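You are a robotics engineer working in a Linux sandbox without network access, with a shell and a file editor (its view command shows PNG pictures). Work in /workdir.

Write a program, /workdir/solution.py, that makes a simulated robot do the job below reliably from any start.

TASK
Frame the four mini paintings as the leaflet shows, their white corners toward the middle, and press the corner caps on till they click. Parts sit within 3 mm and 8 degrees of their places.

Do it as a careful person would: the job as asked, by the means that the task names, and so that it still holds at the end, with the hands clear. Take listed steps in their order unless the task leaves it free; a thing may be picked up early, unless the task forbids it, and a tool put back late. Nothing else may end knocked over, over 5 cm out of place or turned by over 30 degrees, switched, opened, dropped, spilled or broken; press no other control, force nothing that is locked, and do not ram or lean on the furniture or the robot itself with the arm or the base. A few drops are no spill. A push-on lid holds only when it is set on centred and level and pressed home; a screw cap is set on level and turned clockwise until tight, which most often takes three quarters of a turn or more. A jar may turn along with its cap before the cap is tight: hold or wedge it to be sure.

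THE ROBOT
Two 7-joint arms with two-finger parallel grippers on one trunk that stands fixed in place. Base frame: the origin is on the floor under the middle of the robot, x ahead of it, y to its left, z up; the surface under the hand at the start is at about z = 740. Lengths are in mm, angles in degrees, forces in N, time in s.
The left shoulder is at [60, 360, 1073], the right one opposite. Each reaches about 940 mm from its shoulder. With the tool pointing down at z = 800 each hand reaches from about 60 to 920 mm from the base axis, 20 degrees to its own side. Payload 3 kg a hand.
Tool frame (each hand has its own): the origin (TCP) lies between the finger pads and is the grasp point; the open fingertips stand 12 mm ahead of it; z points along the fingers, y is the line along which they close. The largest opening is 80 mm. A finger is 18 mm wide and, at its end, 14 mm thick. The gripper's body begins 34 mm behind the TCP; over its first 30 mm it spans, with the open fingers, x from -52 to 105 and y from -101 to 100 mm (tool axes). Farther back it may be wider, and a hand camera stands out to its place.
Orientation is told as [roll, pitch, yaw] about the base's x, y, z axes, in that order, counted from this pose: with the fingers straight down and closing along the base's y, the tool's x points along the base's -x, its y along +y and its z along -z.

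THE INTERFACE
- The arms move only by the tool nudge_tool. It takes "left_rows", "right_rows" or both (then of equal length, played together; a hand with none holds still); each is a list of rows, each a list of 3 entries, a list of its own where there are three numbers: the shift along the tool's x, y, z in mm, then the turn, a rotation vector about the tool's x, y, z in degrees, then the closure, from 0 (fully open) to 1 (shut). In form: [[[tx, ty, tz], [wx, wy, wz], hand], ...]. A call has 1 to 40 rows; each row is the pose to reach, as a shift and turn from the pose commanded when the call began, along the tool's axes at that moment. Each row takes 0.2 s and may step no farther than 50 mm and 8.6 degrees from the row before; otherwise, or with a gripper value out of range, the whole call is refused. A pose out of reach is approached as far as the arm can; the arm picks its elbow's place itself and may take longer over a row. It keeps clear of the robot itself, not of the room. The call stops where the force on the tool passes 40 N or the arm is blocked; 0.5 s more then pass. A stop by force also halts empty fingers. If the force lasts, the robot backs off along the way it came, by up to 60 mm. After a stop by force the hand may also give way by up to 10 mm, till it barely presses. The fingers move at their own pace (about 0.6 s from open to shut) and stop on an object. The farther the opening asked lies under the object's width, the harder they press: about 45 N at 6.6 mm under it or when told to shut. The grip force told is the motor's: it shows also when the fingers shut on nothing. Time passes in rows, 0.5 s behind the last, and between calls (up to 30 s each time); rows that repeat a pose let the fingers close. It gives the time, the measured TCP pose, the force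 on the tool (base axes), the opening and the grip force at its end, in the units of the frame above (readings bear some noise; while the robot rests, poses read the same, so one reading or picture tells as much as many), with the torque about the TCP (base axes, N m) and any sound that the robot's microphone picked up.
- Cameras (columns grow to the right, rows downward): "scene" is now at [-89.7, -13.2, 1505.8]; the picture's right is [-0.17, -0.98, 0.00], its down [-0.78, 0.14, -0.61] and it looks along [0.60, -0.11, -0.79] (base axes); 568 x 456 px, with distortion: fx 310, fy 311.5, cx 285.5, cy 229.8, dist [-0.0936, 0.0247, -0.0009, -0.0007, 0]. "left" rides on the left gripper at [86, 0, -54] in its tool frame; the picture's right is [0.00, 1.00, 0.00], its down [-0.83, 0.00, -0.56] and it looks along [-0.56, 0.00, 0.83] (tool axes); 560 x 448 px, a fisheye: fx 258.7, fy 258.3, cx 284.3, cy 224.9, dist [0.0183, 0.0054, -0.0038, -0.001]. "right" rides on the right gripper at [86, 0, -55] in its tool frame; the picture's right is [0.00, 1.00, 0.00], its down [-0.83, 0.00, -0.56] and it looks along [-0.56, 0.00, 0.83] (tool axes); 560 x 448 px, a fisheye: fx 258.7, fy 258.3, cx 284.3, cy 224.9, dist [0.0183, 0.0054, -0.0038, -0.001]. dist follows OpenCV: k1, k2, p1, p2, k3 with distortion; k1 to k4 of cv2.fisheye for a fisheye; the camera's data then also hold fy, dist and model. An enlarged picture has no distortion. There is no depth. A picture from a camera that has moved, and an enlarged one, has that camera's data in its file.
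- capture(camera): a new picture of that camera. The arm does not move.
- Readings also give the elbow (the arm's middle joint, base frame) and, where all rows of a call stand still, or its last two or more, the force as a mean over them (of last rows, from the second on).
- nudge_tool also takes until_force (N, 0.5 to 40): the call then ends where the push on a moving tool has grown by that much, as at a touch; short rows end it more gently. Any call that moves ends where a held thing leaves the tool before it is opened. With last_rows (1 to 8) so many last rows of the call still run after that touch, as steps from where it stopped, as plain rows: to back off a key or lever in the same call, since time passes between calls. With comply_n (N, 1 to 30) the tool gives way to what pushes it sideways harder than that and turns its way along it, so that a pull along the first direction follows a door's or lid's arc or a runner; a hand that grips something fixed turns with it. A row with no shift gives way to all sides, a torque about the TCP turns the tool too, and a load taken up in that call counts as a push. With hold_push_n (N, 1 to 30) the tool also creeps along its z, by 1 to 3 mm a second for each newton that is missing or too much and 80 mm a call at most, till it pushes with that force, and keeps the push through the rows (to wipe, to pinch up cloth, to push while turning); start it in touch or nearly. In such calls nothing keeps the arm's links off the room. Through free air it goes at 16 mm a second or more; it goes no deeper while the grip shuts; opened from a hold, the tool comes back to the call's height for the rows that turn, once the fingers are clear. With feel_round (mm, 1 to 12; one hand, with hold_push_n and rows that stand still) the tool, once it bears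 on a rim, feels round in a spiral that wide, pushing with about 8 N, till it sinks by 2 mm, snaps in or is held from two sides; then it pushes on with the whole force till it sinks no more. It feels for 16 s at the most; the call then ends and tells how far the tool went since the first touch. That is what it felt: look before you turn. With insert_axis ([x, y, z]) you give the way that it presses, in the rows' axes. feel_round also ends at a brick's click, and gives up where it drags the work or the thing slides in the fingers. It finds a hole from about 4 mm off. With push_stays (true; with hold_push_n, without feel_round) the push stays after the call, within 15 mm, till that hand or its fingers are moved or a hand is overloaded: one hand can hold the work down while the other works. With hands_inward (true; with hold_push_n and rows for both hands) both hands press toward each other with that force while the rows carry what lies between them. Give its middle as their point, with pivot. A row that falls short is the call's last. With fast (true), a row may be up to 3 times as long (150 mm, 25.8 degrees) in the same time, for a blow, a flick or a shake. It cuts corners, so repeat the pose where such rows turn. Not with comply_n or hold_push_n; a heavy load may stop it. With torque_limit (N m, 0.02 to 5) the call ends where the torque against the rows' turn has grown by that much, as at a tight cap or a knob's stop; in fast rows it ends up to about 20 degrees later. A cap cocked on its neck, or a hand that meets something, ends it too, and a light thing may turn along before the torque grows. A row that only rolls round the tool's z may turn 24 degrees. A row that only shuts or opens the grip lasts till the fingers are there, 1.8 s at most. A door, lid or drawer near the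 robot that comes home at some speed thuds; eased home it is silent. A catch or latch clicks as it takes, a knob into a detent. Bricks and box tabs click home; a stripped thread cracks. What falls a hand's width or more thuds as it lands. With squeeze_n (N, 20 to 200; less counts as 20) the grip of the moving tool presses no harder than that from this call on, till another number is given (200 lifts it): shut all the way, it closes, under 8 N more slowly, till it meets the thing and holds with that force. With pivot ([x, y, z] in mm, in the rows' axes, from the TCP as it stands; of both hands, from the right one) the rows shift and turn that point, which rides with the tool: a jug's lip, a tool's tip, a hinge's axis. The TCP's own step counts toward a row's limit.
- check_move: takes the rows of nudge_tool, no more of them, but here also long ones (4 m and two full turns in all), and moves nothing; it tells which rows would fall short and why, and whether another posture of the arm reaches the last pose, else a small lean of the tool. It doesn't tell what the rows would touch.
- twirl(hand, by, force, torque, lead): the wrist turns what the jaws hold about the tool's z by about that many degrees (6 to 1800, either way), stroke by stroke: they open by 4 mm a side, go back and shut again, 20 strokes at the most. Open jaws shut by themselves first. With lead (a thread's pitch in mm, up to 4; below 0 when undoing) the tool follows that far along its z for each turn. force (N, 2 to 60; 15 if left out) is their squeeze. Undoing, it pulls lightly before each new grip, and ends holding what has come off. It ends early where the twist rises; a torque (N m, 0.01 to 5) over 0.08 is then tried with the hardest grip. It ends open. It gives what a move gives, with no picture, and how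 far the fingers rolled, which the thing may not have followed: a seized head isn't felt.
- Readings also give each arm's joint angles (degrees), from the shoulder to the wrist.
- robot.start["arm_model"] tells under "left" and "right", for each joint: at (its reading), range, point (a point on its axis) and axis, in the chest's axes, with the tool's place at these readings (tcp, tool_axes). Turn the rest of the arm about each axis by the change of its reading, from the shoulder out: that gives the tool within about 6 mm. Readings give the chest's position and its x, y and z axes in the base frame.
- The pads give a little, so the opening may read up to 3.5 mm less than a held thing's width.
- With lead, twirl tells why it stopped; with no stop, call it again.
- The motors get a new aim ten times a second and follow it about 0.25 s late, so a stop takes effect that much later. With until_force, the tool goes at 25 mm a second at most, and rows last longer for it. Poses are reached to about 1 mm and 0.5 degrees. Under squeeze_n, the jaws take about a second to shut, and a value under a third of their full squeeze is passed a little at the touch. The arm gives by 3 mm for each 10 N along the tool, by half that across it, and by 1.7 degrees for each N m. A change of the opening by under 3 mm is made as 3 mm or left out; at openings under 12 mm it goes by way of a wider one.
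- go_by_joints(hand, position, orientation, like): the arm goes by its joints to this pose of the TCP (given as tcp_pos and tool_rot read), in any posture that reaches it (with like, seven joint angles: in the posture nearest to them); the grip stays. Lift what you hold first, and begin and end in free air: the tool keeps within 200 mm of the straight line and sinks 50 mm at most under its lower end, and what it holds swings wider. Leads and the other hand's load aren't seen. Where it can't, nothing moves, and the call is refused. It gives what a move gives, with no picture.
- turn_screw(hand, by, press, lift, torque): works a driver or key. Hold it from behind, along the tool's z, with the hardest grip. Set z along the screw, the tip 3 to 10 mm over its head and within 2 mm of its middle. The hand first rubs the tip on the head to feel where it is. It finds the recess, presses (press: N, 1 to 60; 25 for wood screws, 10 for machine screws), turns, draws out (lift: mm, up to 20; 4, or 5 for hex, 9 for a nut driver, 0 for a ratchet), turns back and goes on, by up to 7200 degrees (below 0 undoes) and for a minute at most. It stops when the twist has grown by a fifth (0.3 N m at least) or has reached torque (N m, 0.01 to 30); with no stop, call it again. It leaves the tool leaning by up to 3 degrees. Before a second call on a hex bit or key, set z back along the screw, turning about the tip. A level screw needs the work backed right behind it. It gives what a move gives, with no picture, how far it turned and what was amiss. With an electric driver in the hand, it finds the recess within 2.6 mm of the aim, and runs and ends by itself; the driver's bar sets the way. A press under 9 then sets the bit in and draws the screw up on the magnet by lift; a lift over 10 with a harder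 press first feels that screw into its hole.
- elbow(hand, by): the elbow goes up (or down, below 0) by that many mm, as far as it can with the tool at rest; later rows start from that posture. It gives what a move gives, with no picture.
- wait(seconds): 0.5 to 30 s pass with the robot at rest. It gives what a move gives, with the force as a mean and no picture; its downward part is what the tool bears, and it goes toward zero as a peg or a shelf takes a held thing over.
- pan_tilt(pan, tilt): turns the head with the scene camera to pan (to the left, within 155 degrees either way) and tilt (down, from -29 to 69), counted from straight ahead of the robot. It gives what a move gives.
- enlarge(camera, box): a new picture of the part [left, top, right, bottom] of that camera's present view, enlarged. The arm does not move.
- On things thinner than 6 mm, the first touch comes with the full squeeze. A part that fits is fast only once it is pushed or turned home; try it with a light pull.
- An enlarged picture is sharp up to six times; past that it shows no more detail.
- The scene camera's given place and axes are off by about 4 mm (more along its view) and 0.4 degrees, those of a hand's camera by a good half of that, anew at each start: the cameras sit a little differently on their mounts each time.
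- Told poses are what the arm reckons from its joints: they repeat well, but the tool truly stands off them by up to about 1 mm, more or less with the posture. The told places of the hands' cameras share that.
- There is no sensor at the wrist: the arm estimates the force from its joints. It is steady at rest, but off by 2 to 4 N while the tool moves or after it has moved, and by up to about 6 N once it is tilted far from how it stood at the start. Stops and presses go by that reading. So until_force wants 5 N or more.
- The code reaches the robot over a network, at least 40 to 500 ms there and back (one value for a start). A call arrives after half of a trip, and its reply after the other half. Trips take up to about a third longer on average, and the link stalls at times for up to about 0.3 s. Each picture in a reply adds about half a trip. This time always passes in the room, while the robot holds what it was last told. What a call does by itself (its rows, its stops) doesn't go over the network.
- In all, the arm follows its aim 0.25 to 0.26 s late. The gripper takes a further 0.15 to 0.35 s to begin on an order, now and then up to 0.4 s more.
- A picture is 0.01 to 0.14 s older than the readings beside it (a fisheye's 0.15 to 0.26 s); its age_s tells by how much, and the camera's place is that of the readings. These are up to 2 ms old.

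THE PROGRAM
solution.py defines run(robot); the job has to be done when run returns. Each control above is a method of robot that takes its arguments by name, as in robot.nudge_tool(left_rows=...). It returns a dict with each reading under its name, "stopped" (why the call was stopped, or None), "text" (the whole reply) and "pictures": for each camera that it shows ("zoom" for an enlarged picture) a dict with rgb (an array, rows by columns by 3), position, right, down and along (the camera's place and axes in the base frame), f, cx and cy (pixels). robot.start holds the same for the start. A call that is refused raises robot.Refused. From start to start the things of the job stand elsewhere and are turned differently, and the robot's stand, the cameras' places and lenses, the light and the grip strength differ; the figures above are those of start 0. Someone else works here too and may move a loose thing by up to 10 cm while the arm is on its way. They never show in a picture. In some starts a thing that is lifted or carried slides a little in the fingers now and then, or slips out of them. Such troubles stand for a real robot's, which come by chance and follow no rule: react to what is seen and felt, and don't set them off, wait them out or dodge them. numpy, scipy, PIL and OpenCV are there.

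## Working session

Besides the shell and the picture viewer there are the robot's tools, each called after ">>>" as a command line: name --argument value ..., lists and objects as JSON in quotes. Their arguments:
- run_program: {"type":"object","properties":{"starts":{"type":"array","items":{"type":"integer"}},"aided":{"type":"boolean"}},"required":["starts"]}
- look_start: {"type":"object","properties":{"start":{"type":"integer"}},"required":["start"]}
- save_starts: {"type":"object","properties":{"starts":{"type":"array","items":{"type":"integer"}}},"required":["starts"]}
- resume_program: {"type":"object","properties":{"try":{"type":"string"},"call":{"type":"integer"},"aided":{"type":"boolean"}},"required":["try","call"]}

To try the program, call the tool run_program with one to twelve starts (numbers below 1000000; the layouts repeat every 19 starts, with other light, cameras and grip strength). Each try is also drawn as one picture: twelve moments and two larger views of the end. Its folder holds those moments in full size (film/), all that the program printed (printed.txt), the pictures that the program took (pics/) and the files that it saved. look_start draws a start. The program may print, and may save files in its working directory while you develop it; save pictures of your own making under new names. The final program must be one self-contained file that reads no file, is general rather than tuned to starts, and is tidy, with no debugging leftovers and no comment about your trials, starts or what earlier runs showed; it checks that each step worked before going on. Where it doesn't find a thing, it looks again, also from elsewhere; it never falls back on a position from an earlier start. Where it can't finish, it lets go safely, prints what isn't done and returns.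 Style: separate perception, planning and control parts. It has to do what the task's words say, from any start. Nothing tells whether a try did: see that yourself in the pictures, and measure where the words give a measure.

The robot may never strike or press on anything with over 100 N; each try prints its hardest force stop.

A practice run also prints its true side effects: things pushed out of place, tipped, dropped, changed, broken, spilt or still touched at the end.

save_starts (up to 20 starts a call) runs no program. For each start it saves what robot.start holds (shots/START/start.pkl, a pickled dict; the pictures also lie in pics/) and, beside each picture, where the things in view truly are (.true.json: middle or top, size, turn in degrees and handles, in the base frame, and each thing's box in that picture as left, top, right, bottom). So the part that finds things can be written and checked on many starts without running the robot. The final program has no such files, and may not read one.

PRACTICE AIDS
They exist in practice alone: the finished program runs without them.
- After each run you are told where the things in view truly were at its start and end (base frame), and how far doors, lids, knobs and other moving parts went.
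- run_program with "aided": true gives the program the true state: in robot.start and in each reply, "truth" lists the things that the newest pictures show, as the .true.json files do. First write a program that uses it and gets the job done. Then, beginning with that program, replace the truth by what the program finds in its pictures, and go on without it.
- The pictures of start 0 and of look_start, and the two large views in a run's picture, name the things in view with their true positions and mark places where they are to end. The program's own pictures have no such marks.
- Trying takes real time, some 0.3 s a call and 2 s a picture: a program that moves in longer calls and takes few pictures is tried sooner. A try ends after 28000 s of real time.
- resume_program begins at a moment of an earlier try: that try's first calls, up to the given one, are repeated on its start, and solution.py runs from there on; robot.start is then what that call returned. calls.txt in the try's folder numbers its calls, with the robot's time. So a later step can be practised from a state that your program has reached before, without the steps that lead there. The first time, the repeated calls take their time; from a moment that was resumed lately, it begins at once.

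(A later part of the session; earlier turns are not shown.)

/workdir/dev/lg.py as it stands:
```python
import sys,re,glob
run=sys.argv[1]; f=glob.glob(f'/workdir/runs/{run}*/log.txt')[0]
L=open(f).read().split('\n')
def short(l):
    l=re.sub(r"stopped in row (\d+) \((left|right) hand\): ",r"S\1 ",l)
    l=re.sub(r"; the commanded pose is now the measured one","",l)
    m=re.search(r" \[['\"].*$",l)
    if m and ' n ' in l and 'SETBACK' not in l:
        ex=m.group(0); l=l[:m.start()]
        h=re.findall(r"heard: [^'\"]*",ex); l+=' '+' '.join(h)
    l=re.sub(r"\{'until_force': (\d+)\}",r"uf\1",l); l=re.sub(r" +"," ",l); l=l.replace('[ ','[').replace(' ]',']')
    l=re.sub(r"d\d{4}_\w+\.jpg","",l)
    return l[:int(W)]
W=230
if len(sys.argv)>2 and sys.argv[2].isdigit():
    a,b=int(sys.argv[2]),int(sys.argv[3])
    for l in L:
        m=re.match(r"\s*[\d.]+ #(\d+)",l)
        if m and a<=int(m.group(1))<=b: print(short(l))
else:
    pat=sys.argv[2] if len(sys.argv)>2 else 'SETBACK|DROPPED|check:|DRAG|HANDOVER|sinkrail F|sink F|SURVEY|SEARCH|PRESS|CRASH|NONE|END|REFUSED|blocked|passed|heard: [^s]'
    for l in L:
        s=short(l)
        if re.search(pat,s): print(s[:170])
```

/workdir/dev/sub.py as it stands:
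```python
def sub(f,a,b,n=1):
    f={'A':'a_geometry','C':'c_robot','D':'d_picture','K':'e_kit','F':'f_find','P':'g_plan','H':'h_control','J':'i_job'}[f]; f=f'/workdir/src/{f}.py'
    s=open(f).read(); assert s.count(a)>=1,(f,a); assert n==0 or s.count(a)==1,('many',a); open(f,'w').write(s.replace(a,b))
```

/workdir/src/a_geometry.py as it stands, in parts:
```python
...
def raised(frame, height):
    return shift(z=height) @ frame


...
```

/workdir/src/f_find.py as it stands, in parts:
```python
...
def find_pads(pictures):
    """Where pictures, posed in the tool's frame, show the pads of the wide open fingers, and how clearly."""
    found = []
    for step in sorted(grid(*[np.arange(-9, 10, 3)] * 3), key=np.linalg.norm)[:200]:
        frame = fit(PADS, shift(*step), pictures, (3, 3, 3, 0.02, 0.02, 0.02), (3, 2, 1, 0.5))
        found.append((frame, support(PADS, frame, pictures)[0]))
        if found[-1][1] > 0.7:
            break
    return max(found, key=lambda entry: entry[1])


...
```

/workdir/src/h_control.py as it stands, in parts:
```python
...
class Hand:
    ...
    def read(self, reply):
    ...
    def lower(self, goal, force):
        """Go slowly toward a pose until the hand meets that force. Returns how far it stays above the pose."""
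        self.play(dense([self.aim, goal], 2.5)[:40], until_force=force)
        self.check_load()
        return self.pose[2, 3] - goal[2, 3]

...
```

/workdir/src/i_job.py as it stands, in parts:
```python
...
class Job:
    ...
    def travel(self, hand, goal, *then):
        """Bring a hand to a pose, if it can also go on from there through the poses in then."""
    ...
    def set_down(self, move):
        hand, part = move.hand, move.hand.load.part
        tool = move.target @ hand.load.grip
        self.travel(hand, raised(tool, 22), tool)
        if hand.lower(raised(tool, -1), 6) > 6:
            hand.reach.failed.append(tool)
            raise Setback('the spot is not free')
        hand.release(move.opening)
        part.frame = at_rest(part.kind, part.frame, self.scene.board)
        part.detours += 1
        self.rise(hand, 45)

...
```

```bash
cd /workdir && cat > /tmp/e4.py <<'E'
exec(open('/workdir/dev/sub.py').read())
sub('F','''(3, 3, 3, 0.02, 0.02, 0.02), (3, 2, 1, 0.5))''','''(3, 3, 3, 0.02, 0.02, 0.02), (3, 2, 1, 0.5, 0.5))''')
sub('J','''        hand, part = move.hand, move.hand.load.part
        tool = move.target @ hand.load.grip
        self.travel(hand, raised(tool, 22), tool)
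        if hand.lower(raised(tool, -1), 6) > 6:
''','''        """Put the held part on a free spot. If it keeps touching too early, it hangs lower in the jaws than it seemed."""
        hand, load, part = move.hand, move.hand.load, move.hand.load.part
        tool = move.target @ load.grip
        self.travel(hand, raised(tool, 22), tool)
        load.tries += 1
        if hand.lower(raised(tool, -1), 6) > 3 + 3 * load.tries:
''')
E
python3 /tmp/e4.py; for r in 43 44 45; do echo == $r; python3 dev/lg.py 016_start$r; done; python3 dev/lg.py 016_start47 200 240
```

```text
== 43
 0.0 #0 SURVEY (300,)
 342.4 #204 SEARCH NEAR
 342.4 #205 SETBACK the part is not where it was ['assemble', 'advance', 'fetch', 'inspect']
 442.4 #270 SETBACK the part has slipped ['fit_in', 'travel', 'follow_route', 'go', 'check_load']
 444.3 #271 SEARCH NEAR
 502.9 #309 SEARCH NEAR
 523.7 #319 SETBACK the part is not where it was ['assemble', 'advance', 'fetch', 'inspect']
 541.1 #325 SEARCH NEAR
 562.4 #335 SETBACK the part is not where it was ['assemble', 'advance', 'fetch', 'inspect']
 614.8 #362 sinkrail False [2. -0.5 3.4]
 676.6 #404 sinkrail False [0.3 -1.5 7.3]
 698.3 #419 sinkrail False [-0. -0.5 8.1]
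 718.7 #433 sinkrail False [-0.1 -0.4 7.6]
 727.9 #438 SETBACK the spot is not free ['assemble', 'advance', 'deliver', 'set_down']
 736.6 #443 SETBACK the spot is not free ['assemble', 'advance', 'deliver', 'set_down']
 765.4 #463 SETBACK the part has slipped ['fetch', 'take', 'rise', 'go', 'check_load']
 768.8 #465 SEARCH NEAR
 829.0 #498 sinkrail False [0.2 -0.4 7.3]
 848.0 #511 sinkrail False [0.2 -1.1 9.8]
 870.4 #526 sinkrail False [0.9 -0.3 3.8]
 948.3 #575 HANDOVER
1149.8 #704 END cpu 163
== 44
 0.0 #0 SURVEY (300,)
 429.5 #271 SETBACK the part has slipped ['fit_in', 'travel', 'follow_route', 'go', 'check_load']
 431.3 #272 SEARCH NEAR
 490.4 #298 HANDOVER
 516.2 #312 HANDOVER
 655.8 #403 SETBACK the part has slipped ['fit_in', 'travel', 'follow_route', 'go', 'check_load']
 657.7 #404 SEARCH NEAR
 901.0 #553 END cpu 136
== 45
 0.0 #0 SURVEY (300,)
 146.4 #95 SETBACK the part has slipped ['fetch', 'take', 'rise', 'go', 'check_load']
 149.5 #97 SEARCH NEAR
 259.8 #182 SETBACK the part has slipped ['fetch', 'take', 'rise', 'go', 'check_load']
 263.0 #184 SEARCH NEAR
 338.8 #230 sink False [4. -1. 5.]
 520.0 #359 HANDOVER
 780.6 #524 END cpu 117
 297.8 #201 l n 3 to [335.1 -124.2 795.5] err [0.2 -0.2 -0.4] 0.2 F [0.6, -1.1, -0.3] gap 31.7 q [50 29 14 131 45 4 -73] 
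 299.9 #202 l n 10 to [335.1 -124.2 772.5] err [0.2 -0.5 9.7] 0.3 F [0.9, 0.0, 1.6] gap 31.7 q [49 31 16 130 45 2 -74] uf6 S8 TOUCH 
 299.9 #202 SETBACK the spot is not free ['assemble', 'advance', 'deliver', 'set_down']
 301.5 #203 l n 5 to [335.3 -124.7 782.2] err [-0.1 0. 0.] 0.0 F [0.9, -0.3, 1.6] gap 31.7 q [49 31 16 130 45 2 -74] 
 303.2 #204 l n 6 to [335.3 -124.7 835.6] err [-0.1 0.4 0.] 0.2 F [1.0, 0.8, -0.4] gap 31.7 q [53 22 10 134 41 9 -68] 
 303.2 #204 next l c17.0 p-20 r0 w32/32 g[-0.4 0.1 5.2] down [-140. -192. 11.9] y90 t1
 303.2 #204 SETDOWN
 309.4 #206 l n 27 to [309. -124.3 794.6] err [-0.2 -0.4 -0.2] 0.4 F [0.5, -1.1, 0.6] gap 31.7 q [48 38 19 108 -25 62 -188] 
 311.4 #207 l n 10 to [309. -124.3 771.6] err [0.3 -0.3 11.1] 0.5 F [-0.2, -1.0, 1.4] gap 31.7 q [48 39 19 107 -26 61 -187] uf6 S7 TOUCH 
 311.4 #207 SETBACK the spot is not free ['assemble', 'advance', 'deliver', 'set_down']
 313.0 #208 l n 5 to [309.3 -124.6 782.7] err [-0.1 0.1 0.] 0.0 F [-0.3, -0.9, 1.5] gap 31.7 q [48 39 19 107 -26 61 -187] 
 314.7 #209 l n 6 to [309.3 -124.6 833.4] err [-0.1 0.4 -0.3] 0.0 F [-0.2, -2.4, -0.1] gap 31.7 q [46 33 21 109 -23 66 -189] 
 314.7 #209 next l c18.0 p-25 r0 w32/32 g[-0.4 0.1 5.2] down [-114. -192. 12.8] y90 t6
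 314.7 #209 SETDOWN
 316.0 #211 l n 3 to [335. -123.9 795.5] err [-0.3 0.4 0.2] 0.5 F [0.0, -2.1, 0.4] gap 31.7 q [44 37 20 109 -26 57 -191] 
 318.2 #212 l n 10 to [335. -123.9 772.5] err [0.4 -0.7 9.7] 0.4 F [0.1, -2.7, 1.4] gap 31.7 q [44 39 20 108 -26 56 -190] uf6 S8 TOUCH 
 318.2 #212 SETBACK the spot is not free ['assemble', 'advance', 'deliver', 'set_down']
 319.8 #213 l n 5 to [335.4 -124.6 782.2] err [0. 0. 0.1] 0.1 F [0.2, -2.9, 1.4] gap 31.7 q [44 39 20 109 -26 56 -190] 
 321.6 #214 l n 6 to [335.4 -124.6 835.5] err [-0.7 0.7 0.1] 0.1 F [-0.6, -1.6, 0.7] gap 31.7 q [42 33 22 110 -24 61 -192] 
 321.6 #214 next l c18.2 p-20 r0 w32/32 g[-0.4 0.1 5.2] down [-140. -192. 12.8] y-90 t6
 321.6 #214 SETDOWN
 327.7 #216 l n 27 to [309.1 -124.1 795.5] err [-0.3 0.1 0.3] 0.4 F [0.7, -2.2, -0.3] gap 31.7 q [49 28 18 134 41 1 -68] 
 329.8 #217 l n 10 to [309.1 -124.1 772.5] err [-0.4 -0.1 9.7] 0.4 F [1.0, -0.6, 1.2] gap 31.7 q [48 31 19 134 41 -1 -69] uf6 S8 TOUCH 
 329.8 #217 SETBACK the spot is not free ['assemble', 'advance', 'deliver', 'set_down']
 331.4 #218 l n 5 to [308.7 -124.2 782.2] err [-0.1 0. 0.] 0.1 F [0.7, -0.6, 0.9] gap 31.7 q [48 31 19 134 41 -1 -69] 
 333.1 #219 l n 6 to [308.7 -124.2 835.6] err [0.6 0.7 -0.2] 0.4 F [2.5, 0.3, -1.5] gap 31.7 q [52 21 14 137 38 6 -63] 
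 333.1 #219 next l c18.2 p-20 r0 w32/32 g[-0.4 0.1 5.2] down [-114. -192. 12.8] y-90 t6
 333.1 #219 SETDOWN
 334.5 #221 l n 3 to [335.1 -124.2 795.5] err [0.5 0.6 -0.1] 0.3 F [2.1, -0.6, -0.6] gap 31.7 q [46 29 18 132 39 3 -69] 
 336.6 #222 l n 10 to [335.1 -124.2 772.5] err [0.6 0.7 9.6] 0.3 F [2.7, -0.6, 1.4] gap 31.7 q [45 32 19 131 39 1 -70] uf6 S8 TOUCH 
 336.6 #222 SETBACK the spot is not free ['assemble', 'advance', 'deliver', 'set_down']
 338.2 #223 l n 5 to [335.7 -123.5 782.1] err [-0.3 -0.2 0.] 0.0 F [2.3, -0.9, 1.6] gap 31.7 q [45 32 19 131 39 1 -70] 
 339.9 #224 l n 6 to [335.6 -123.6 835.4] err [-1.1 -0.7 0.1] 0.0 F [0.7, -1.2, 0.3] gap 31.7 q [49 23 14 134 36 8 -64] 
 339.9 #224 next l c20.0 p-20 r0 w32/32 g[-0.4 0.1 5.2] down [-140. -192. 11.9] y90 t1
 339.9 #224 SETDOWN
 346.1 #226 l n 27 to [309. -124.3 794.6] err [-0. 0.5 0.1] 0.2 F [1.0, -2.8, 0.6] gap 31.7 q [44 39 23 107 -28 63 -186] 
 348.2 #227 l n 10 to [309. -124.3 771.6] err [0.8 -0.2 11.] 0.4 F [0.1, -2.3, 1.6] gap 31.7 q [45 40 23 107 -28 62 -186] uf6 S8 TOUCH 
 348.2 #227 SETBACK the spot is not free ['assemble', 'advance', 'deliver', 'set_down']
 349.8 #228 l n 5 to [309.8 -124.5 782.6] err [0. 0. 0.] 0.0 F [0.0, -2.2, 1.8] gap 31.7 q [45 40 23 107 -28 63 -186] 
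 351.5 #229 l n 6 to [309.8 -124.5 833.3] err [-0.2 0.4 -0.5] 0.1 F [-0.8, -1.3, 0.8] gap 31.7 q [43 34 25 108 -26 67 -188] 
 351.5 #229 next l c21.0 p-25 r0 w32/32 g[-0.4 0.1 5.2] down [-140. -192. 27.2] y-90 t81
 351.5 #229 SETDOWN
 358.7 #231 l n 32 to [309.1 -129. 806.] err [-0.5 0.5 0.3] 0.5 F [-1.3, 1.5, 6.7] gap 31.7 q [76 56 -9 76 -11 101 -20] 
 359.4 #232 l n 1 to [309.1 -129. 806.] err [-0.4 0.2 0.3] 0.4 F [-0.7, 0.1, 5.7] gap 31.7 q [76 56 -9 76 -11 101 -20] 
 360.6 #233 l n 10 to [309.1 -129. 783.] err [-0.1 -0.1 23.3] 0.6 F [-0.3, -1.0, 3.4] gap 31.7 q [76 56 -9 76 -11 101 -20] uf6 S3 TOUCH 
 360.6 #233 SETBACK the spot is not free ['assemble', 'advance', 'deliver', 'set_down']
 362.2 #234 l n 5 to [309. -129.1 806.3] err [-0.2 0.1 0.2] 0.7 F [-1.4, -0.7, 2.1] gap 31.7 q [76 56 -9 76 -11 100 -19] 
 363.6 #235 l n 4 to [308.9 -129.1 846.] err [-0.2 0.6 0.] 0.4 F [0.2, -2.9, -1.0] gap 31.7 q [76 51 -9 78 -12 103 -20] 
 363.6 #235 next l c20.9 p55 r0 w32/32 g[-0.4 0.1 5.2] down [-140. -192. 12.8] y-90 t6
 363.6 #235 SETDOWN
 367.7 #237 l n 17 to [309.1 -124.1 795.5] err [0.3 0.3 0.2] 0.3 F [1.0, -0.9, 0.0] gap 31.7 q [48 28 19 134 41 0 -68] 
 369.9 #238 l n 10 to [309.1 -124.1 772.5] err [0.6 0.1 9.9] 0.4 F [1.2, -0.8, 0.9] gap 31.7 q [46 31 20 134 41 -2 -69] uf6 S8 TOUCH 
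 369.9 #238 SETBACK the spot is not free ['assemble', 'advance', 'deliver', 'set_down']
 371.5 #239 l n 5 to [309.7 -124. 782.4] err [-0.3 -0.1 0.] 0.0 F [0.9, -0.8, 1.1] gap 31.7 q [46 31 20 134 41 -2 -69] 
 373.3 #240 l n 6 to [309.6 -124. 835.4] err [-0.1 0.2 -0.4] 0.1 F [2.5, -0.5, 0.0] gap 31.7 q [51 22 15 137 38 5 -64] 
 373.3 #240 next l c21.0 p-20 r0 w32/32 g[-0.4 0.1 5.2] down [-114. -160. 27.7] y-90 t76
 373.3 #240 SETDOWN
```

```bash
cd /workdir && python3 dev/lg.py 016_start43 255 445 | grep -v "anchor" | sed -E 's/ q \[[^]]*\]//' | cut -c1-170
```

```text
 422.2 #255 r n 2 to [600. -440.2 1077.1] err [0.2 -0.5 -0.1] 0.3 F [0.9, -0.1, 0.5] gap 73.6 
 426.3 #257 l n 11 to [566.3 339.8 850.] err [-0.1 -0.6 0.8] 0.2 F [2.7, 0.7, 1.4] gap 37.8 
 426.3 #259 examine 0.84 [-14.2 270.1 12.8] y-0 t0 moved [0.8 -0. -0.1]  | true long rail d[0.4 -0.3 -0.4] y0.0 t0
 426.3 #259 first l c1.2 p0 r0 w18/38 g[-17.1 0. 10.] fit [-84. 0. 21.] y-90 t0
 429.3 #261 l n 2 to [568.3 339.8 807.6] err [-0.1 -0.9 0.5] 0.2 F [0.9, 0.4, 0.6] gap 37.8 
 429.3 #262 examine 0.82 [-14.1 269.9 12.9] y-0 t0 moved [0. -0.2 0.]  | true long rail d[0.4 -0.5 -0.4] y0.0 t0
 429.3 #262 first l c1.2 p0 r0 w18/38 g[-17.1 0. 10.] fit [-84. 0. 21.] y-90 t0
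 431.5 #263 l n 2 to [568.3 339.6 803.6] err [-0.2 -0.5 -0.1] 0.3 F [1.5, 0.1, 1.6] gap 37.8 
 432.8 #264 l n 2 to [568.3 339.6 803.6] err [-0.2 -0.5 -0.1] 0.2 F [1.8, 0.4, 1.8] gap 37.8 
 434.1 #265 l n 2 to [568.3 339.6 803.6] err [0.3 -0.1 -0.] 0.2 F [2.3, -0.1, 1.0] gap 37.8 
 437.1 #266 l n 10 to [568.3 339.6 779.6] err [0.4 0.3 0.3] 0.3 F [-0.5, 0.4, 1.8] gap 37.8 uf8 
 438.5 #267 l n 1 to [568.5 339.7 779.7] err [0.1 0.2 0.1] 0.2 F [0.3, 0.7, 1.3] gap 17.6 {'squeeze_n': 45} 
 440.4 #268 l n 5 to [568.5 339.8 809.8] err [-0.1 0. 0.2] 0.1 F [1.1, -0.3, 1.1] gap 17.6 
 440.4 #268 next l c1.1 p0 r0 w18/18 g[-16.7 0. 10.3] fit [-84. 0. 21.] y-90 t0
 442.4 #270 l n 18 to [540.8 86.5 834.] err [32.8 202.1 7.6] 71.2 F [0.7, -0.2, 1.1] gap 0.0 S5 the held thing left the tool 
 442.4 #270 SETBACK the part has slipped ['fit_in', 'travel', 'follow_route', 'go', 'check_load']
 444.3 #271 l n 5 to [573.6 288.6 841.6] err [0.2 0. -0.3] 0.0 F [0.4, -0.4, 0.9] gap 0.0 
 444.3 #271 SEARCH NEAR
 444.3 #272 found long rail 0.23 [5.4 243.8 12.1] y172 t0 | true long rail d[18.8 -3.6 -1.4] y-8.0 t0
 450.1 #274 l n 6 to [579.2 285.6 922.4] err [-0.4 -0.2 0.2] 0.3 F [0.2, 1.2, -0.2] gap 80.0 
 450.1 #275 found long rail 0.58 [-12.7 246.8 12.8] y-8 t1 | true long rail d[0.4 -1. -0.9] y-8.0 t0
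 450.1 #275 FETCH long rail [-12.7 246.8 12.8] y-8 t1
 450.1 #275 first l c1.8 p0 r1 w18/38 g[-17.1 0. 10.] fit [-84. 0. 21.] y-90 t0
 456.4 #277 l n 6 to [569.5 318.3 849.2] err [-0.2 -0.4 0.4] 0.3 F [0.2, 0.5, 0.8] gap 37.6 
 456.4 #279 examine 0.83 [-12.8 246.9 13.] y-8 t1 moved [-0.1 0.1 0.3]  | true long rail d[0.7 -0.8 -0.4] y-8.0 t0
 456.4 #279 first l c1.1 p0 r1 w18/38 g[-17.1 0. 10.] fit [-84. 0. 21.] y-90 t0
 459.4 #281 l n 2 to [569.8 318.4 807.7] err [0.2 0. -0.] 0.3 F [0.4, 0.8, 1.3] gap 37.6 
 459.4 #282 examine 0.80 [-12.8 247.2 13.] y-8 t1 moved [-0. 0.2 -0.]  | true long rail d[0.7 -0.6 -0.4] y-8.0 t0
 459.4 #282 first l c1.1 p0 r1 w18/38 g[-17.1 0. 10.] fit [-84. 0. 21.] y-90 t0
 461.5 #283 l n 2 to [569.7 318.7 803.7] err [0.6 -0.3 -0.2] 0.3 F [-0.1, -0.1, 2.3] gap 37.6 
 462.8 #284 l n 2 to [569.7 318.7 803.7] err [0.6 -0.2 -0.2] 0.3 F [-0.1, -0.1, 2.4] gap 37.6 
 464.0 #285 l n 2 to [569.7 318.7 803.7] err [-1. 0.8 -0.2] 0.2 F [0.9, -0.5, 2.0] gap 37.6 
 466.9 #286 l n 10 to [569.7 318.7 779.7] err [0.6 -0.8 0.] 0.2 F [2.8, 0.3, 1.3] gap 37.6 uf8 
 468.4 #287 l n 1 to [570. 318.4 779.7] err [0.4 -0.2 0.3] 0.1 F [1.9, 0.6, 2.0] gap 17.6 {'squeeze_n': 45} 
 470.3 #288 l n 5 to [570.1 318.3 809.8] err [0.1 0.1 0.1] 0.1 F [1.5, 1.2, 0.1] gap 17.6 
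 470.3 #288 next l c1.1 p0 r1 w18/18 g[-16.4 0. 10.] fit [-84. 0. 21.] y-90 t0
 474.6 #290 l n 15 to [540.8 85.8 833.7] err [0.7 -0. 0.2] 0.3 F [1.6, 0.3, 1.4] gap 17.4 
 474.6 #292 grip 0.75 slid [0.4 0.1 0.7] [0.1 0.7 -0.1] | true long rail d[-0.4 -0.3 2.3] y-90.0 t2
 474.6 #293 post 0.82 [-0.9 -0. 0.] 
 474.6 #293 sight board [0.9 0.2 0.3] target [0.1 0.3 0.5] sup 0.63 
 478.1 #294 l n 3 to [514.8 85.9 834.6] err [0.8 0.1 0.3] 0.1 F [1.7, -0.4, 0.9] gap 17.4 
 479.4 #295 l n 2 to [514.8 85.9 823.6] err [-0. 0.1 0.8] 0.1 F [0.5, 0.2, 1.4] gap 17.4 
 480.6 #296 l n 2 to [514.8 85.9 823.6] err [0.1 0.1 0.5] 0.1 F [0.4, 0.3, 1.3] gap 17.4 
 481.9 #297 l n 2 to [514.8 85.9 823.6] err [0.1 0.1 0.6] 0.1 F [0.5, 0.3, 1.3] gap 17.4 
 484.6 #298 l n 9 to [514.8 85.9 803.1] err [0.5 -0.2 -1.1] 0.1 F [0.2, -1.3, 0.6] gap 17.4 uf7 
 484.6 #298 sink True [0.5 -0.2 -1.1]
 486.7 #299 l n 5 to [511.8 85.7 802.] err [2.9 -0. 0.6] 0.2 F [1.5, 0.6, 1.7] gap 17.4 uf6 S5 TOUCH 
 489.4 #300 l n 8 to [514.7 85.7 784.6] err [0.1 -0.6 6.8] 0.5 F [1.2, -0.5, 1.8] gap 17.4 uf8 S8 TOUCH 
 489.4 #300 sinkrail True [-0. -0.8 2.8]
 490.9 #301 l n 1 to [514.8 85.1 791.4] err [-0.1 0.9 -0.3] 0.6 F [-0.4, 1.3, 2.2] gap 21.4 
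 493.0 #302 l n 6 to [514.8 85.5 851.3] err [-0.2 -0.1 -0.5] 0.4 F [0.0, -1.6, 0.2] gap 21.4 
 493.0 #304 seated 0.80 [-0.2 0. 0.9] [-0. 0.1 -0.1]  | true long rail d[-0.4 -0.3 0.] y-90.0 t0
 493.0 #304 PLACED long rail [-84. 0. 21.] y-90 t0
 493.0 #304 FETCH long rail [-17.2 373.5 9.6] y20 t17
 493.0 #304 first l c2.5 p7 r16 w18/38 g[-17.1 0. 10.] fit [84. 0. 21.] y-90 t0
 499.8 #306 l n 19 to [567.8 440.2 848.] err [-1.8 0.2 1.2] 0.2 F [1.3, -1.2, 0.1] gap 38.4 
 499.8 #308 examine 0.28 [-16.7 375.4 15.1] y20 t12 moved [0.5 1.8 5.5]  | true long rail d[0.3 0.6 5.9] y20.0 t17
 502.9 #309 l n 5 to [566. 440.4 849.2] err [0.1 -0.1 0.] 0.1 F [1.4, -1.3, 0.0] gap 38.4 
 502.9 #309 SEARCH NEAR
 502.9 #310 found long rail 0.51 [-16.2 373.7 7.9] y20 t18 | true long rail d[0.4 -1. -1.6] y20.0 t17
 507.4 #312 l n 5 to [572.2 441.6 912.] err [0.1 -0.3 0.1] 0.4 F [-0.2, 0.6, 1.4] gap 79.6 
 507.4 #313 found long rail 0.44 [-16.1 373.7 7.4] y20 t17 | true long rail d[0.1 -0.8 -1.9] y20.0 t17
 515.5 #315 l n 17 to [585.9 468. 871.2] err [0.5 -0.3 -0.2] 0.2 F [1.9, 0.4, 0.6] gap 79.6 
 515.5 #316 found long rail 0.48 [-16. 373. 7.8] y20 t18 | true long rail d[-0. -0.9 -2.] y20.0 t17
 523.7 #318 l n 9 to [629.9 392.1 874.2] err [-0.2 -0.5 0.1] 0.2 F [0.2, 2.0, 2.0] gap 79.6 
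 523.7 #319 found long rail 0.50 [-16.7 373.7 9.1] y20 t17 | true long rail d[-0.2 -0.1 -0.5] y20.0 t17
 523.7 #319 SETBACK the part is not where it was ['assemble', 'advance', 'fetch', 'inspect']
 531.1 #320 l n 5 to [629.8 391.9 874.2] err [-0.1 -0.2 0.1] 0.2 F [0.4, 1.9, 2.0] gap 79.6 
 531.1 #320 FETCH long rail [-16.7 373.7 9.1] y20 t17
 531.1 #320 first l c3.2 p6 r16 w18/38 g[-0. 0. 10.] fit [84. 0. 21.] y-90 t0
 537.9 #322 l n 24 to [582.8 446.9 845.] err [0.1 0.4 -0.] 0.3 F [2.6, -2.1, 0.9] gap 38.2 
 537.9 #324 examine 0.33 [-16.6 373.7 9.8] y20 t14 moved [0.1 0.1 0.8]  | true long rail d[0.4 -0.9 0.8] y20.0 t17
 541.1 #325 l n 5 to [582.8 447. 845.] err [0.1 0.3 -0.] 0.1 F [2.7, -2.1, 0.8] gap 38.2 
 541.1 #325 SEARCH NEAR
 541.1 #326 found long rail 0.20 [1.3 379.7 7.6] y18 t17 | true long rail d[17.7 5. -1.5] y20.0 t17
 546.1 #328 l n 5 to [572.8 441.8 911.6] err [0.1 0.4 0.1] 0.2 F [0.4, -1.0, 2.2] gap 79.6 
 546.1 #329 found long rail 0.34 [-16.6 373.5 7.3] y20 t17 | true long rail d[-0.3 -1.3 -2.1] y20.0 t17
 554.1 #331 l n 17 to [586.5 468.3 870.9] err [0.2 0. 0.1] 0.2 F [0.8, -0.7, 2.2] gap 79.6 
 554.1 #332 found long rail 0.38 [-16.4 373.2 7.9] y20 t18 | true long rail d[-0.2 -1.1 -1.9] y20.0 t17
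 562.4 #334 l n 9 to [630.5 392.3 873.9] err [0.1 -0.2 -0.7] 0.4 F [0.2, -0.5, 1.1] gap 79.6 
 562.4 #335 found long rail 0.33 [-16.8 373.5 9.] y20 t17 | true long rail d[-0.3 -0.2 -0.3] y20.0 t17
 562.4 #335 SETBACK the part is not where it was ['assemble', 'advance', 'fetch', 'inspect']
 570.2 #336 l n 5 to [630.5 392.2 873.6] err [0.1 -0. -0.4] 0.2 F [0.2, -0.3, 1.1] gap 79.6 
 570.2 #336 FETCH long rail [-16.8 373.5 9.] y20 t17
 570.2 #336 first l c3.7 p26 r16 w18/38 g[-14.2 0. 10.1] fit [84. 0. 21.] y-90 t0
 576.8 #338 l n 24 to [569.4 441.8 846.7] err [-0.2 -0.2 -0.2] 0.3 F [0.6, -0.9, 0.7] gap 38.2 
 576.8 #340 examine 0.69 [-16.3 375.2 13.6] y20 t14 moved [0.5 1.7 4.6]  | true long rail d[0.8 0.5 4.7] y20.0 t17
 576.8 #340 first l c2.5 p27 r13 w18/38 g[-14.2 0. 10.1] fit [84. -0. 21.] y-90 t0
 580.0 #342 l n 2 to [570.8 442.2 810.] err [-0.2 0.1 0.4] 0.2 F [2.1, -0.2, 0.9] gap 38.2 
 580.0 #343 examine 0.75 [-16.8 374.8 12.2] y20 t16 moved [-0.4 -0.4 -1.4]  | true long rail d[0.3 0.1 3.2] y20.0 t17
 580.0 #343 first l c2.6 p25 r15 w18/38 g[-14.2 0. 10.1] fit [84. -0. 21.] y-90 t0
 582.0 #344 l n 2 to [570. 442. 804.3] err [-0.2 0.4 0.4] 0.4 F [1.5, -1.2, 1.1] gap 38.2 
 583.3 #345 l n 2 to [570. 442. 804.3] err [0.2 -0.8 -0.8] 0.3 F [2.0, 0.7, 1.3] gap 38.2 
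 584.6 #346 l n 2 to [570. 442. 804.3] err [-0.1 0. 0.3] 0.0 F [0.4, -1.5, 1.3] gap 38.2 
 587.5 #347 l n 10 to [570. 442. 780.3] err [0.3 0.1 -0.4] 0.0 F [1.5, -1.8, 1.0] gap 38.2 uf8 
 589.1 #348 l n 1 to [570.1 442. 780.1] err [0.2 0.2 -0.1] 0.0 F [1.7, -1.2, 0.2] gap 17.4 {'squeeze_n': 45} 
 591.0 #349 l n 5 to [570.2 442.1 810.1] err [-0.4 -0.3 0.2] 0.1 F [0.0, -0.8, 0.6] gap 17.4 
 591.0 #349 next l c2.0 p25 r15 w18/18 g[-13.8 0. 9.8] fit [84. -0. 21.] y-90 t0
 596.1 #351 l n 19 to [656.6 82.8 833.9] err [0.1 -0.1 0.4] 0.4 F [0.0, 0.8, -0.2] gap 17.4 
 596.1 #353 grip 0.83 slid [-0.4 -0. 0.6] [0.2 -0.3 -0.1] | true long rail d[-0.3 -1.2 2.8] y-90.0 t1
 596.1 #354 post 0.84 [0.3 0.1 0.] 
 596.1 #354 sight board [0.6 0.1 0.] target [0.9 0.2 -0.1] sup 0.66 
 599.4 #355 l n 3 to [683.5 83. 834.6] err [0.1 0. -0.5] 0.4 F [0.4, -0.3, 1.2] gap 17.4 
 600.7 #356 l n 2 to [683.5 83. 823.6] err [0.1 0.3 0.6] 0.2 F [0.5, 0.2, 1.7] gap 17.4 
 602.0 #357 l n 2 to [683.5 83. 823.6] err [0.1 0.3 0.6] 0.2 F [0.6, 0.1, 1.6] gap 17.4 
 603.3 #358 l n 2 to [683.5 83. 823.6] err [0.1 0.3 0.6] 0.2 F [0.6, 0.2, 1.6] gap 17.4 
 606.0 #359 l n 9 to [683.5 83. 803.1] err [0.4 0.1 -0.2] 0.2 F [-0.2, 0.9, 1.4] gap 17.4 uf7 
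 606.0 #359 sink True [0.4 0.1 -0.2]
 608.4 #360 l n 6 to [687.1 83. 803.] err [-1.9 -0.6 -0.9] 0.3 F [-1.6, 0.7, 1.8] gap 17.4 uf6 S6 TOUCH 
 610.8 #361 l n 7 to [685.2 82.4 784.6] err [0.1 0. 7.5] 0.4 F [1.6, 0.8, 2.7] gap 17.4 uf8 S7 TOUCH 
 614.8 #362 l n 16 to [686.3 82.4 792.1] err [-0.8 0.1 -0.1] 0.2 F [-4.1, -0.2, 12.2] gap 17.4 {'hold_push_n': 12} 
 614.8 #362 sinkrail False [2. -0.5 3.4]
 617.0 #363 l n 6 to [685.5 82.5 834.6] err [1.1 2. -6.] 0.4 F [-0.6, -1.2, 0.7] gap 17.4 
 618.3 #364 l n 2 to [685.5 82.5 834.6] err [-0.4 -0.1 0.6] 0.2 F [1.1, 0.5, 1.5] gap 17.4 
 618.3 #364 next l c1.5 p20 r0 w18/18 g[-13.9 0. 10.6] fit [84. 0. 21.] y-90 t0
 620.0 #366 l n 2 to [657.2 83. 834.7] err [0. 0.3 0.4] 0.4 F [0.7, 0.8, 0.5] gap 17.4 
 620.0 #368 grip 0.85 slid [-0.3 -0. 0.6] [-0.1 -0.6 0.2] | true long rail d[0.1 -0.8 1.9] y-91.0 t0
 620.0 #369 post 0.85 [1.1 0.6 0.] 
 620.0 #369 sight board [0.1 0.2 0.1] target [1.3 0.7 -0.] sup 0.45 
 623.6 #370 l n 3 to [684.4 83.6 835.4] err [0.5 0.4 0.1] 0.3 F [-1.0, 1.6, 0.4] gap 17.4 
 624.9 #371 l n 2 to [684.4 83.6 824.4] err [-0. -0.3 -0.] 0.1 F [0.9, 0.2, -0.1] gap 17.4 
 627.5 #372 l n 9 to [684.4 83.6 803.9] err [-0.2 0.4 0.5] 0.2 F [-0.2, 0.3, 1.6] gap 17.4 uf7 
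 627.5 #372 sink True [-0.2 0.4 0.5]
 629.5 #373 l n 5 to [687.8 83.8 804.1] err [-2.4 -0.2 -0.6] 0.3 F [-0.5, 0.7, 2.0] gap 17.4 uf6 S5 TOUCH 
 632.2 #374 l n 8 to [685.4 83.6 785.4] err [0. -0.5 6.3] 0.7 F [0.2, 0.8, 1.7] gap 17.4 uf8 S8 TOUCH 
 632.2 #374 sinkrail True [1. -0.5 2.3]
 634.0 #375 l n 1 to [685.4 83.1 791.7] err [-0.5 0.9 0.2] 0.7 F [-0.7, 0.7, 2.2] gap 21.4 
 636.0 #376 l n 6 to [685.2 83.5 851.8] err [0. 0.1 -0.1] 0.4 F [0.1, 0.5, 1.5] gap 21.4 
 636.0 #378 seated 0.83 [-0.5 0.1 1.5] [-0.3 -0.3 -0.2]  | true long rail d[-1.2 -0.1 0.6] y-90.0 t0
 636.0 #378 PLACED long rail [84. -0. 21.] y-90 t0
 636.0 #378 FETCH short rail [-14.7 -270.2 12.7] y-0 t0
 636.0 #378 first l c2.2 p-0 r0 w18/38 g[0. 0. 10.] fit [0. -104. 21.] y-0 t0
 641.9 #380 l n 15 to [583.4 -200.6 850.] err [0.9 -0.2 -0.6] 0.3 F [0.7, 1.0, 0.6] gap 38.4 
 641.9 #382 examine 0.85 [-15.6 -270.1 12.7] y-0 t0 moved [-1. 0. -0.1]  | true short rail d[-0.9 -0.4 -0.6] y0.0 t0
 641.9 #382 first l c1.3 p-0 r0 w18/38 g[0. 0. 10.] fit [0. -104. 21.] y-0 t0
 644.9 #384 l n 2 to [584.1 -200.4 807.4] err [0.5 0.1 -0.6] 0.2 F [2.0, 1.4, -1.1] gap 38.4 
 644.9 #385 examine 0.79 [-15.6 -269.9 12.7] y-0 t0 moved [0.1 0.2 0.1]  | true short rail d[-0.8 -0.2 -0.5] y0.0 t0
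 644.9 #385 first l c1.3 p0 r0 w18/38 g[0. 0. 10.] fit [0. -104. 21.] y-0 t0
 647.0 #386 l n 2 to [584.2 -200.2 803.5] err [0.4 -0.2 0.6] 0.1 F [0.9, 1.4, 1.1] gap 38.4 
 648.2 #387 l n 2 to [584.2 -200.2 803.5] err [0.4 -0.2 0.5] 0.1 F [0.8, 1.3, 1.0] gap 38.4 
 649.6 #388 l n 2 to [584.2 -200.2 803.5] err [-0.4 0.3 -0.3] 0.1 F [0.9, -0.2, 0.8] gap 38.4 
 652.4 #389 l n 10 to [584.2 -200.2 779.5] err [0.1 -0.2 -0.6] 0.1 F [0.1, -0.5, 1.2] gap 38.4 uf8 
 654.0 #390 l n 1 to [584.2 -200.3 779.3] err [0.3 -0. -0.1] 0.1 F [0.7, -0.4, 1.4] gap 17.4 {'squeeze_n': 45} 
 655.9 #391 l n 5 to [584.3 -200.3 809.2] err [0.1 0.7 0.2] 0.0 F [-0.8, -0.2, 0.6] gap 17.4 
 655.9 #391 next l c0.8 p0 r0 w18/18 g[0.1 0. 9.4] fit [0. -104. 21.] y-0 t0
 659.0 #393 l n 9 to [600.4 -8.3 821.2] err [0.2 0.3 -0.2] 0.2 F [2.1, -1.4, 1.0] gap 17.4 
 659.0 #395 grip 0.81 slid [-0.1 -0.1 0.] [-0.1 0.1 0.1] | true short rail d[-0.6 0.1 -0.4] y0.0 t0
 659.0 #396 post 0.72 [-0. -0.2 0.] 
 659.0 #396 sight board [-0.4 0.5 0.4] target [-0.5 0.3 0.3] sup 0.70 
 662.4 #397 l n 3 to [600. -34.1 821.4] err [0.2 -0.3 0.3] 0.4 F [1.2, 0.3, -0.4] gap 17.4 
 663.8 #398 l n 2 to [600. -34.1 810.4] err [-0.7 0.3 -0.6] 0.3 F [0.9, -0.7, 0.0] gap 17.4 
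 665.1 #399 l n 2 to [600. -34.1 810.4] err [-0.5 0.1 0.5] 0.3 F [0.8, -0.2, -0.4] gap 17.4 
 666.5 #400 l n 2 to [600. -34.1 810.4] err [0.5 0.2 0.2] 0.3 F [0.2, 0.5, -0.4] gap 17.4 
 668.2 #401 l n 4 to [600. -34.1 801.9] err [0.4 0.3 -0.3] 0.3 F [2.5, -0.6, 1.5] gap 17.4 uf7 
 668.2 #401 sink True [0.4 0.3 -0.3]
 670.4 #402 l n 5 to [600.2 -37.5 801.8] err [0.2 2. -0.2] 0.2 F [0.0, 1.2, 0.9] gap 17.4 uf6 S5 TOUCH 
 672.5 #403 l n 8 to [600.4 -35.5 783.4] err [-0.5 0.1 11.4] 0.6 F [0.9, 0.6, 0.5] gap 17.4 uf8 S6 TOUCH 
 676.6 #404 l n 16 to [599.9 -36.4 794.8] err [0.4 0.8 -0.1] 0.1 F [-3.3, 5.7, 11.1] gap 17.4 {'hold_push_n': 12} 
 676.6 #404 sinkrail False [0.3 -1.5 7.3]
 678.5 #405 l n 5 to [600.3 -35.6 821.4] err [-0.3 -1.1 -5.5] 0.4 F [2.4, 0.8, 0.7] gap 17.4 
 679.8 #406 l n 2 to [600.3 -35.6 821.4] err [0.4 0.5 0.3] 0.1 F [1.0, 0.1, -0.3] gap 17.4 
 679.8 #406 next l c0.6 p0 r0 w18/18 g[0.3 -0.1 9.4] fit [0. -104. 21.] y-0 t0
 681.5 #408 l n 2 to [600.2 -7.8 821.6] err [0.4 -0.2 0.1] 0.4 F [0.9, -0.4, -0.1] gap 17.4 
 681.5 #410 grip 0.79 slid [0.1 -0. -0.7] [-0. 2.9 0.] | true short rail d[-0.6 0.2 0.] y0.0 t4
 681.5 #411 post 0.70 [0.1 -1.2 0.] 
 681.5 #411 sight board [-0.1 -0.1 -0.1] target [0.1 -1.4 -0.5] sup 0.47 
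 684.9 #412 l n 3 to [600.6 -35.2 820.4] err [-0.8 0.4 0.] 0.2 F [1.5, -1.6, 0.8] gap 17.4 
 686.2 #413 l n 2 to [600.6 -35.2 809.4] err [-0.6 0. -0.8] 0.3 F [0.8, -1.0, 0.2] gap 17.4 
 687.5 #414 l n 2 to [600.6 -35.2 809.4] err [0.7 0.2 0.1] 0.3 F [1.5, 0.5, 0.4] gap 17.4 
 688.7 #415 l n 2 to [600.6 -35.2 809.4] err [-0.1 0.2 0.2] 0.3 F [1.2, 0.5, 0.1] gap 17.4 
 690.4 #416 l n 4 to [600.6 -35.2 800.9] err [-0. -0.4 -0.3] 0.3 F [0.1, 0.3, -0.4] gap 17.4 uf7 
 690.4 #416 sink True [-0. -0.4 -0.3]
 692.5 #417 l n 5 to [600.6 -38.9 800.8] err [0.5 3.2 -0.5] 0.2 F [1.3, 0.3, 2.0] gap 17.4 uf6 S5 TOUCH 
 694.2 #418 l n 8 to [601.1 -35.7 782.4] err [-0.1 -0.1 16.3] 0.5 F [0.5, 1.1, 0.1] gap 17.4 uf8 S4 TOUCH 
 698.3 #419 l n 16 to [601. -36.8 798.7] err [-0.4 1.1 -4.2] 0.2 F [-4.1, 6.5, 12.8] gap 17.4 {'hold_push_n': 12} 
 698.3 #419 sinkrail False [-0. -0.5 8.1]
 700.2 #420 l n 5 to [600.6 -35.7 820.4] err [-0.4 -1.2 -5.7] 0.4 F [-0.4, 0.7, 0.5] gap 17.4 
 701.5 #421 l n 2 to [600.6 -35.7 820.4] err [0.4 0.1 -0.1] 0.2 F [0.1, -0.3, 0.7] gap 17.4 
 701.5 #421 next l c0.7 p-3 r0 w18/18 g[0.6 -0.1 8.6] fit [0. -104. 21.] y-0 t0
 703.1 #423 l n 2 to [600.5 -8. 820.7] err [0. 0.4 0.1] 0.1 F [0.8, -0.1, 0.5] gap 17.4 
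 703.1 #425 grip 0.82 slid [0.3 -0. -0.4] [-0. 3.2 0.1] | true short rail d[-0.9 -0.5 0.5] y0.0 t4
 703.1 #426 post 0.72 [-0.2 -1.3 0.] 
 703.1 #426 sight board [0.3 -0.1 0.2] target [0.2 -1.3 0.2] sup 0.47 
 706.6 #427 l n 3 to [600.8 -35.3 820.5] err [0.5 -0. -0.2] 0.1 F [-0.6, -0.2, 0.7] gap 17.4 
 707.9 #428 l n 2 to [600.8 -35.3 809.5] err [-0.4 -0.1 -0.2] 0.2 F [0.7, 0.3, 0.6] gap 17.4 
 709.2 #429 l n 2 to [600.8 -35.3 809.5] err [-0.3 -0. -0.2] 0.2 F [0.8, 0.4, 0.6] gap 17.4 
 710.9 #430 l n 4 to [600.8 -35.3 801.] err [-0.3 -0.4 -0.5] 0.2 F [0.8, -0.9, 1.4] gap 17.4 uf7 
 710.9 #430 sink True [-0.3 -0.4 -0.5]
 712.7 #431 l n 5 to [600.7 -39. 800.8] err [0.3 3.2 -0.5] 0.0 F [0.6, 1.3, 1.3] gap 17.4 uf6 S5 TOUCH 
 714.5 #432 l n 8 to [601. -35.8 782.5] err [0.1 0.2 14.3] 0.1 F [0.6, 0.0, 0.7] gap 17.4 uf8 S5 TOUCH 
 718.7 #433 l n 16 to [601.1 -36.6 796.8] err [-0.4 0.9 -2.7] 0.2 F [-1.3, 5.8, 12.0] gap 17.4 {'hold_push_n': 12} 
 718.7 #433 sinkrail False [-0.1 -0.4 7.6]
 720.8 #434 l n 5 to [600.7 -35.7 820.5] err [-0.2 -1.3 -5.2] 0.5 F [0.4, 0.3, 0.2] gap 17.4 
 722.1 #435 l n 2 to [600.7 -35.7 820.5] err [-0.4 0. -0.3] 0.0 F [-0.1, 0.8, 0.4] gap 17.4 
 722.1 #435 next l c5.4 p-6 r0 w18/18 g[0.8 -0.1 8.2] down [-62. -256. 14.] y-0 t1
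 722.1 #435 SETDOWN
 725.0 #437 l n 8 to [537.9 -185.8 801.5] err [-0.5 -0.1 0.3] 0.5 F [0.0, 0.7, 0.1] gap 17.4 
 727.9 #438 l n 10 to [537.9 -185.8 778.5] err [-0.1 -0.2 6.] 0.2 F [1.9, -0.2, 0.3] gap 17.4 uf6 S10 TOUCH 
 727.9 #438 SETBACK the spot is not free ['assemble', 'advance', 'deliver', 'set_down']
 729.7 #439 l n 5 to [537.8 -186. 784.5] err [0.2 0. 0.1] 0.1 F [1.8, -0.2, 0.3] gap 17.4 
 731.9 #440 l n 6 to [537.9 -186. 841.4] err [-0.6 0.7 0.7] 0.1 F [1.7, -0.1, 0.2] gap 17.4 
 731.9 #440 next l c5.3 p-5 r0 w18/18 g[0.8 -0.1 8.2] down [-36. -256. 14.] y-0 t1
 731.9 #440 SETDOWN
 733.8 #442 l n 3 to [563.9 -185.9 801.5] err [-0.3 0.6 0.2] 0.2 F [1.1, -0.8, -0.3] gap 17.4 
 736.6 #443 l n 10 to [563.9 -185.9 778.5] err [0.5 0. 6.] 0.2 F [0.5, -0.8, 2.5] gap 17.4 uf6 S9 TOUCH 
 736.6 #443 SETBACK the spot is not free ['assemble', 'advance', 'deliver', 'set_down']
 738.5 #444 l n 5 to [564.4 -185.9 784.5] err [0.2 0.1 0.1] 0.0 F [0.7, -0.9, 2.3] gap 17.4 
 740.6 #445 l n 6 to [564.5 -185.9 841.3] err [-0.4 0.7 -0.2] 0.0 F [1.1, 0.9, 0.2] gap 17.4 
 740.6 #445 next l c5.4 p-5 r0 w18/18 g[0.8 -0.1 8.2] down [-36. -256. 14.] y30 t1
 740.6 #445 SETDOWN
```

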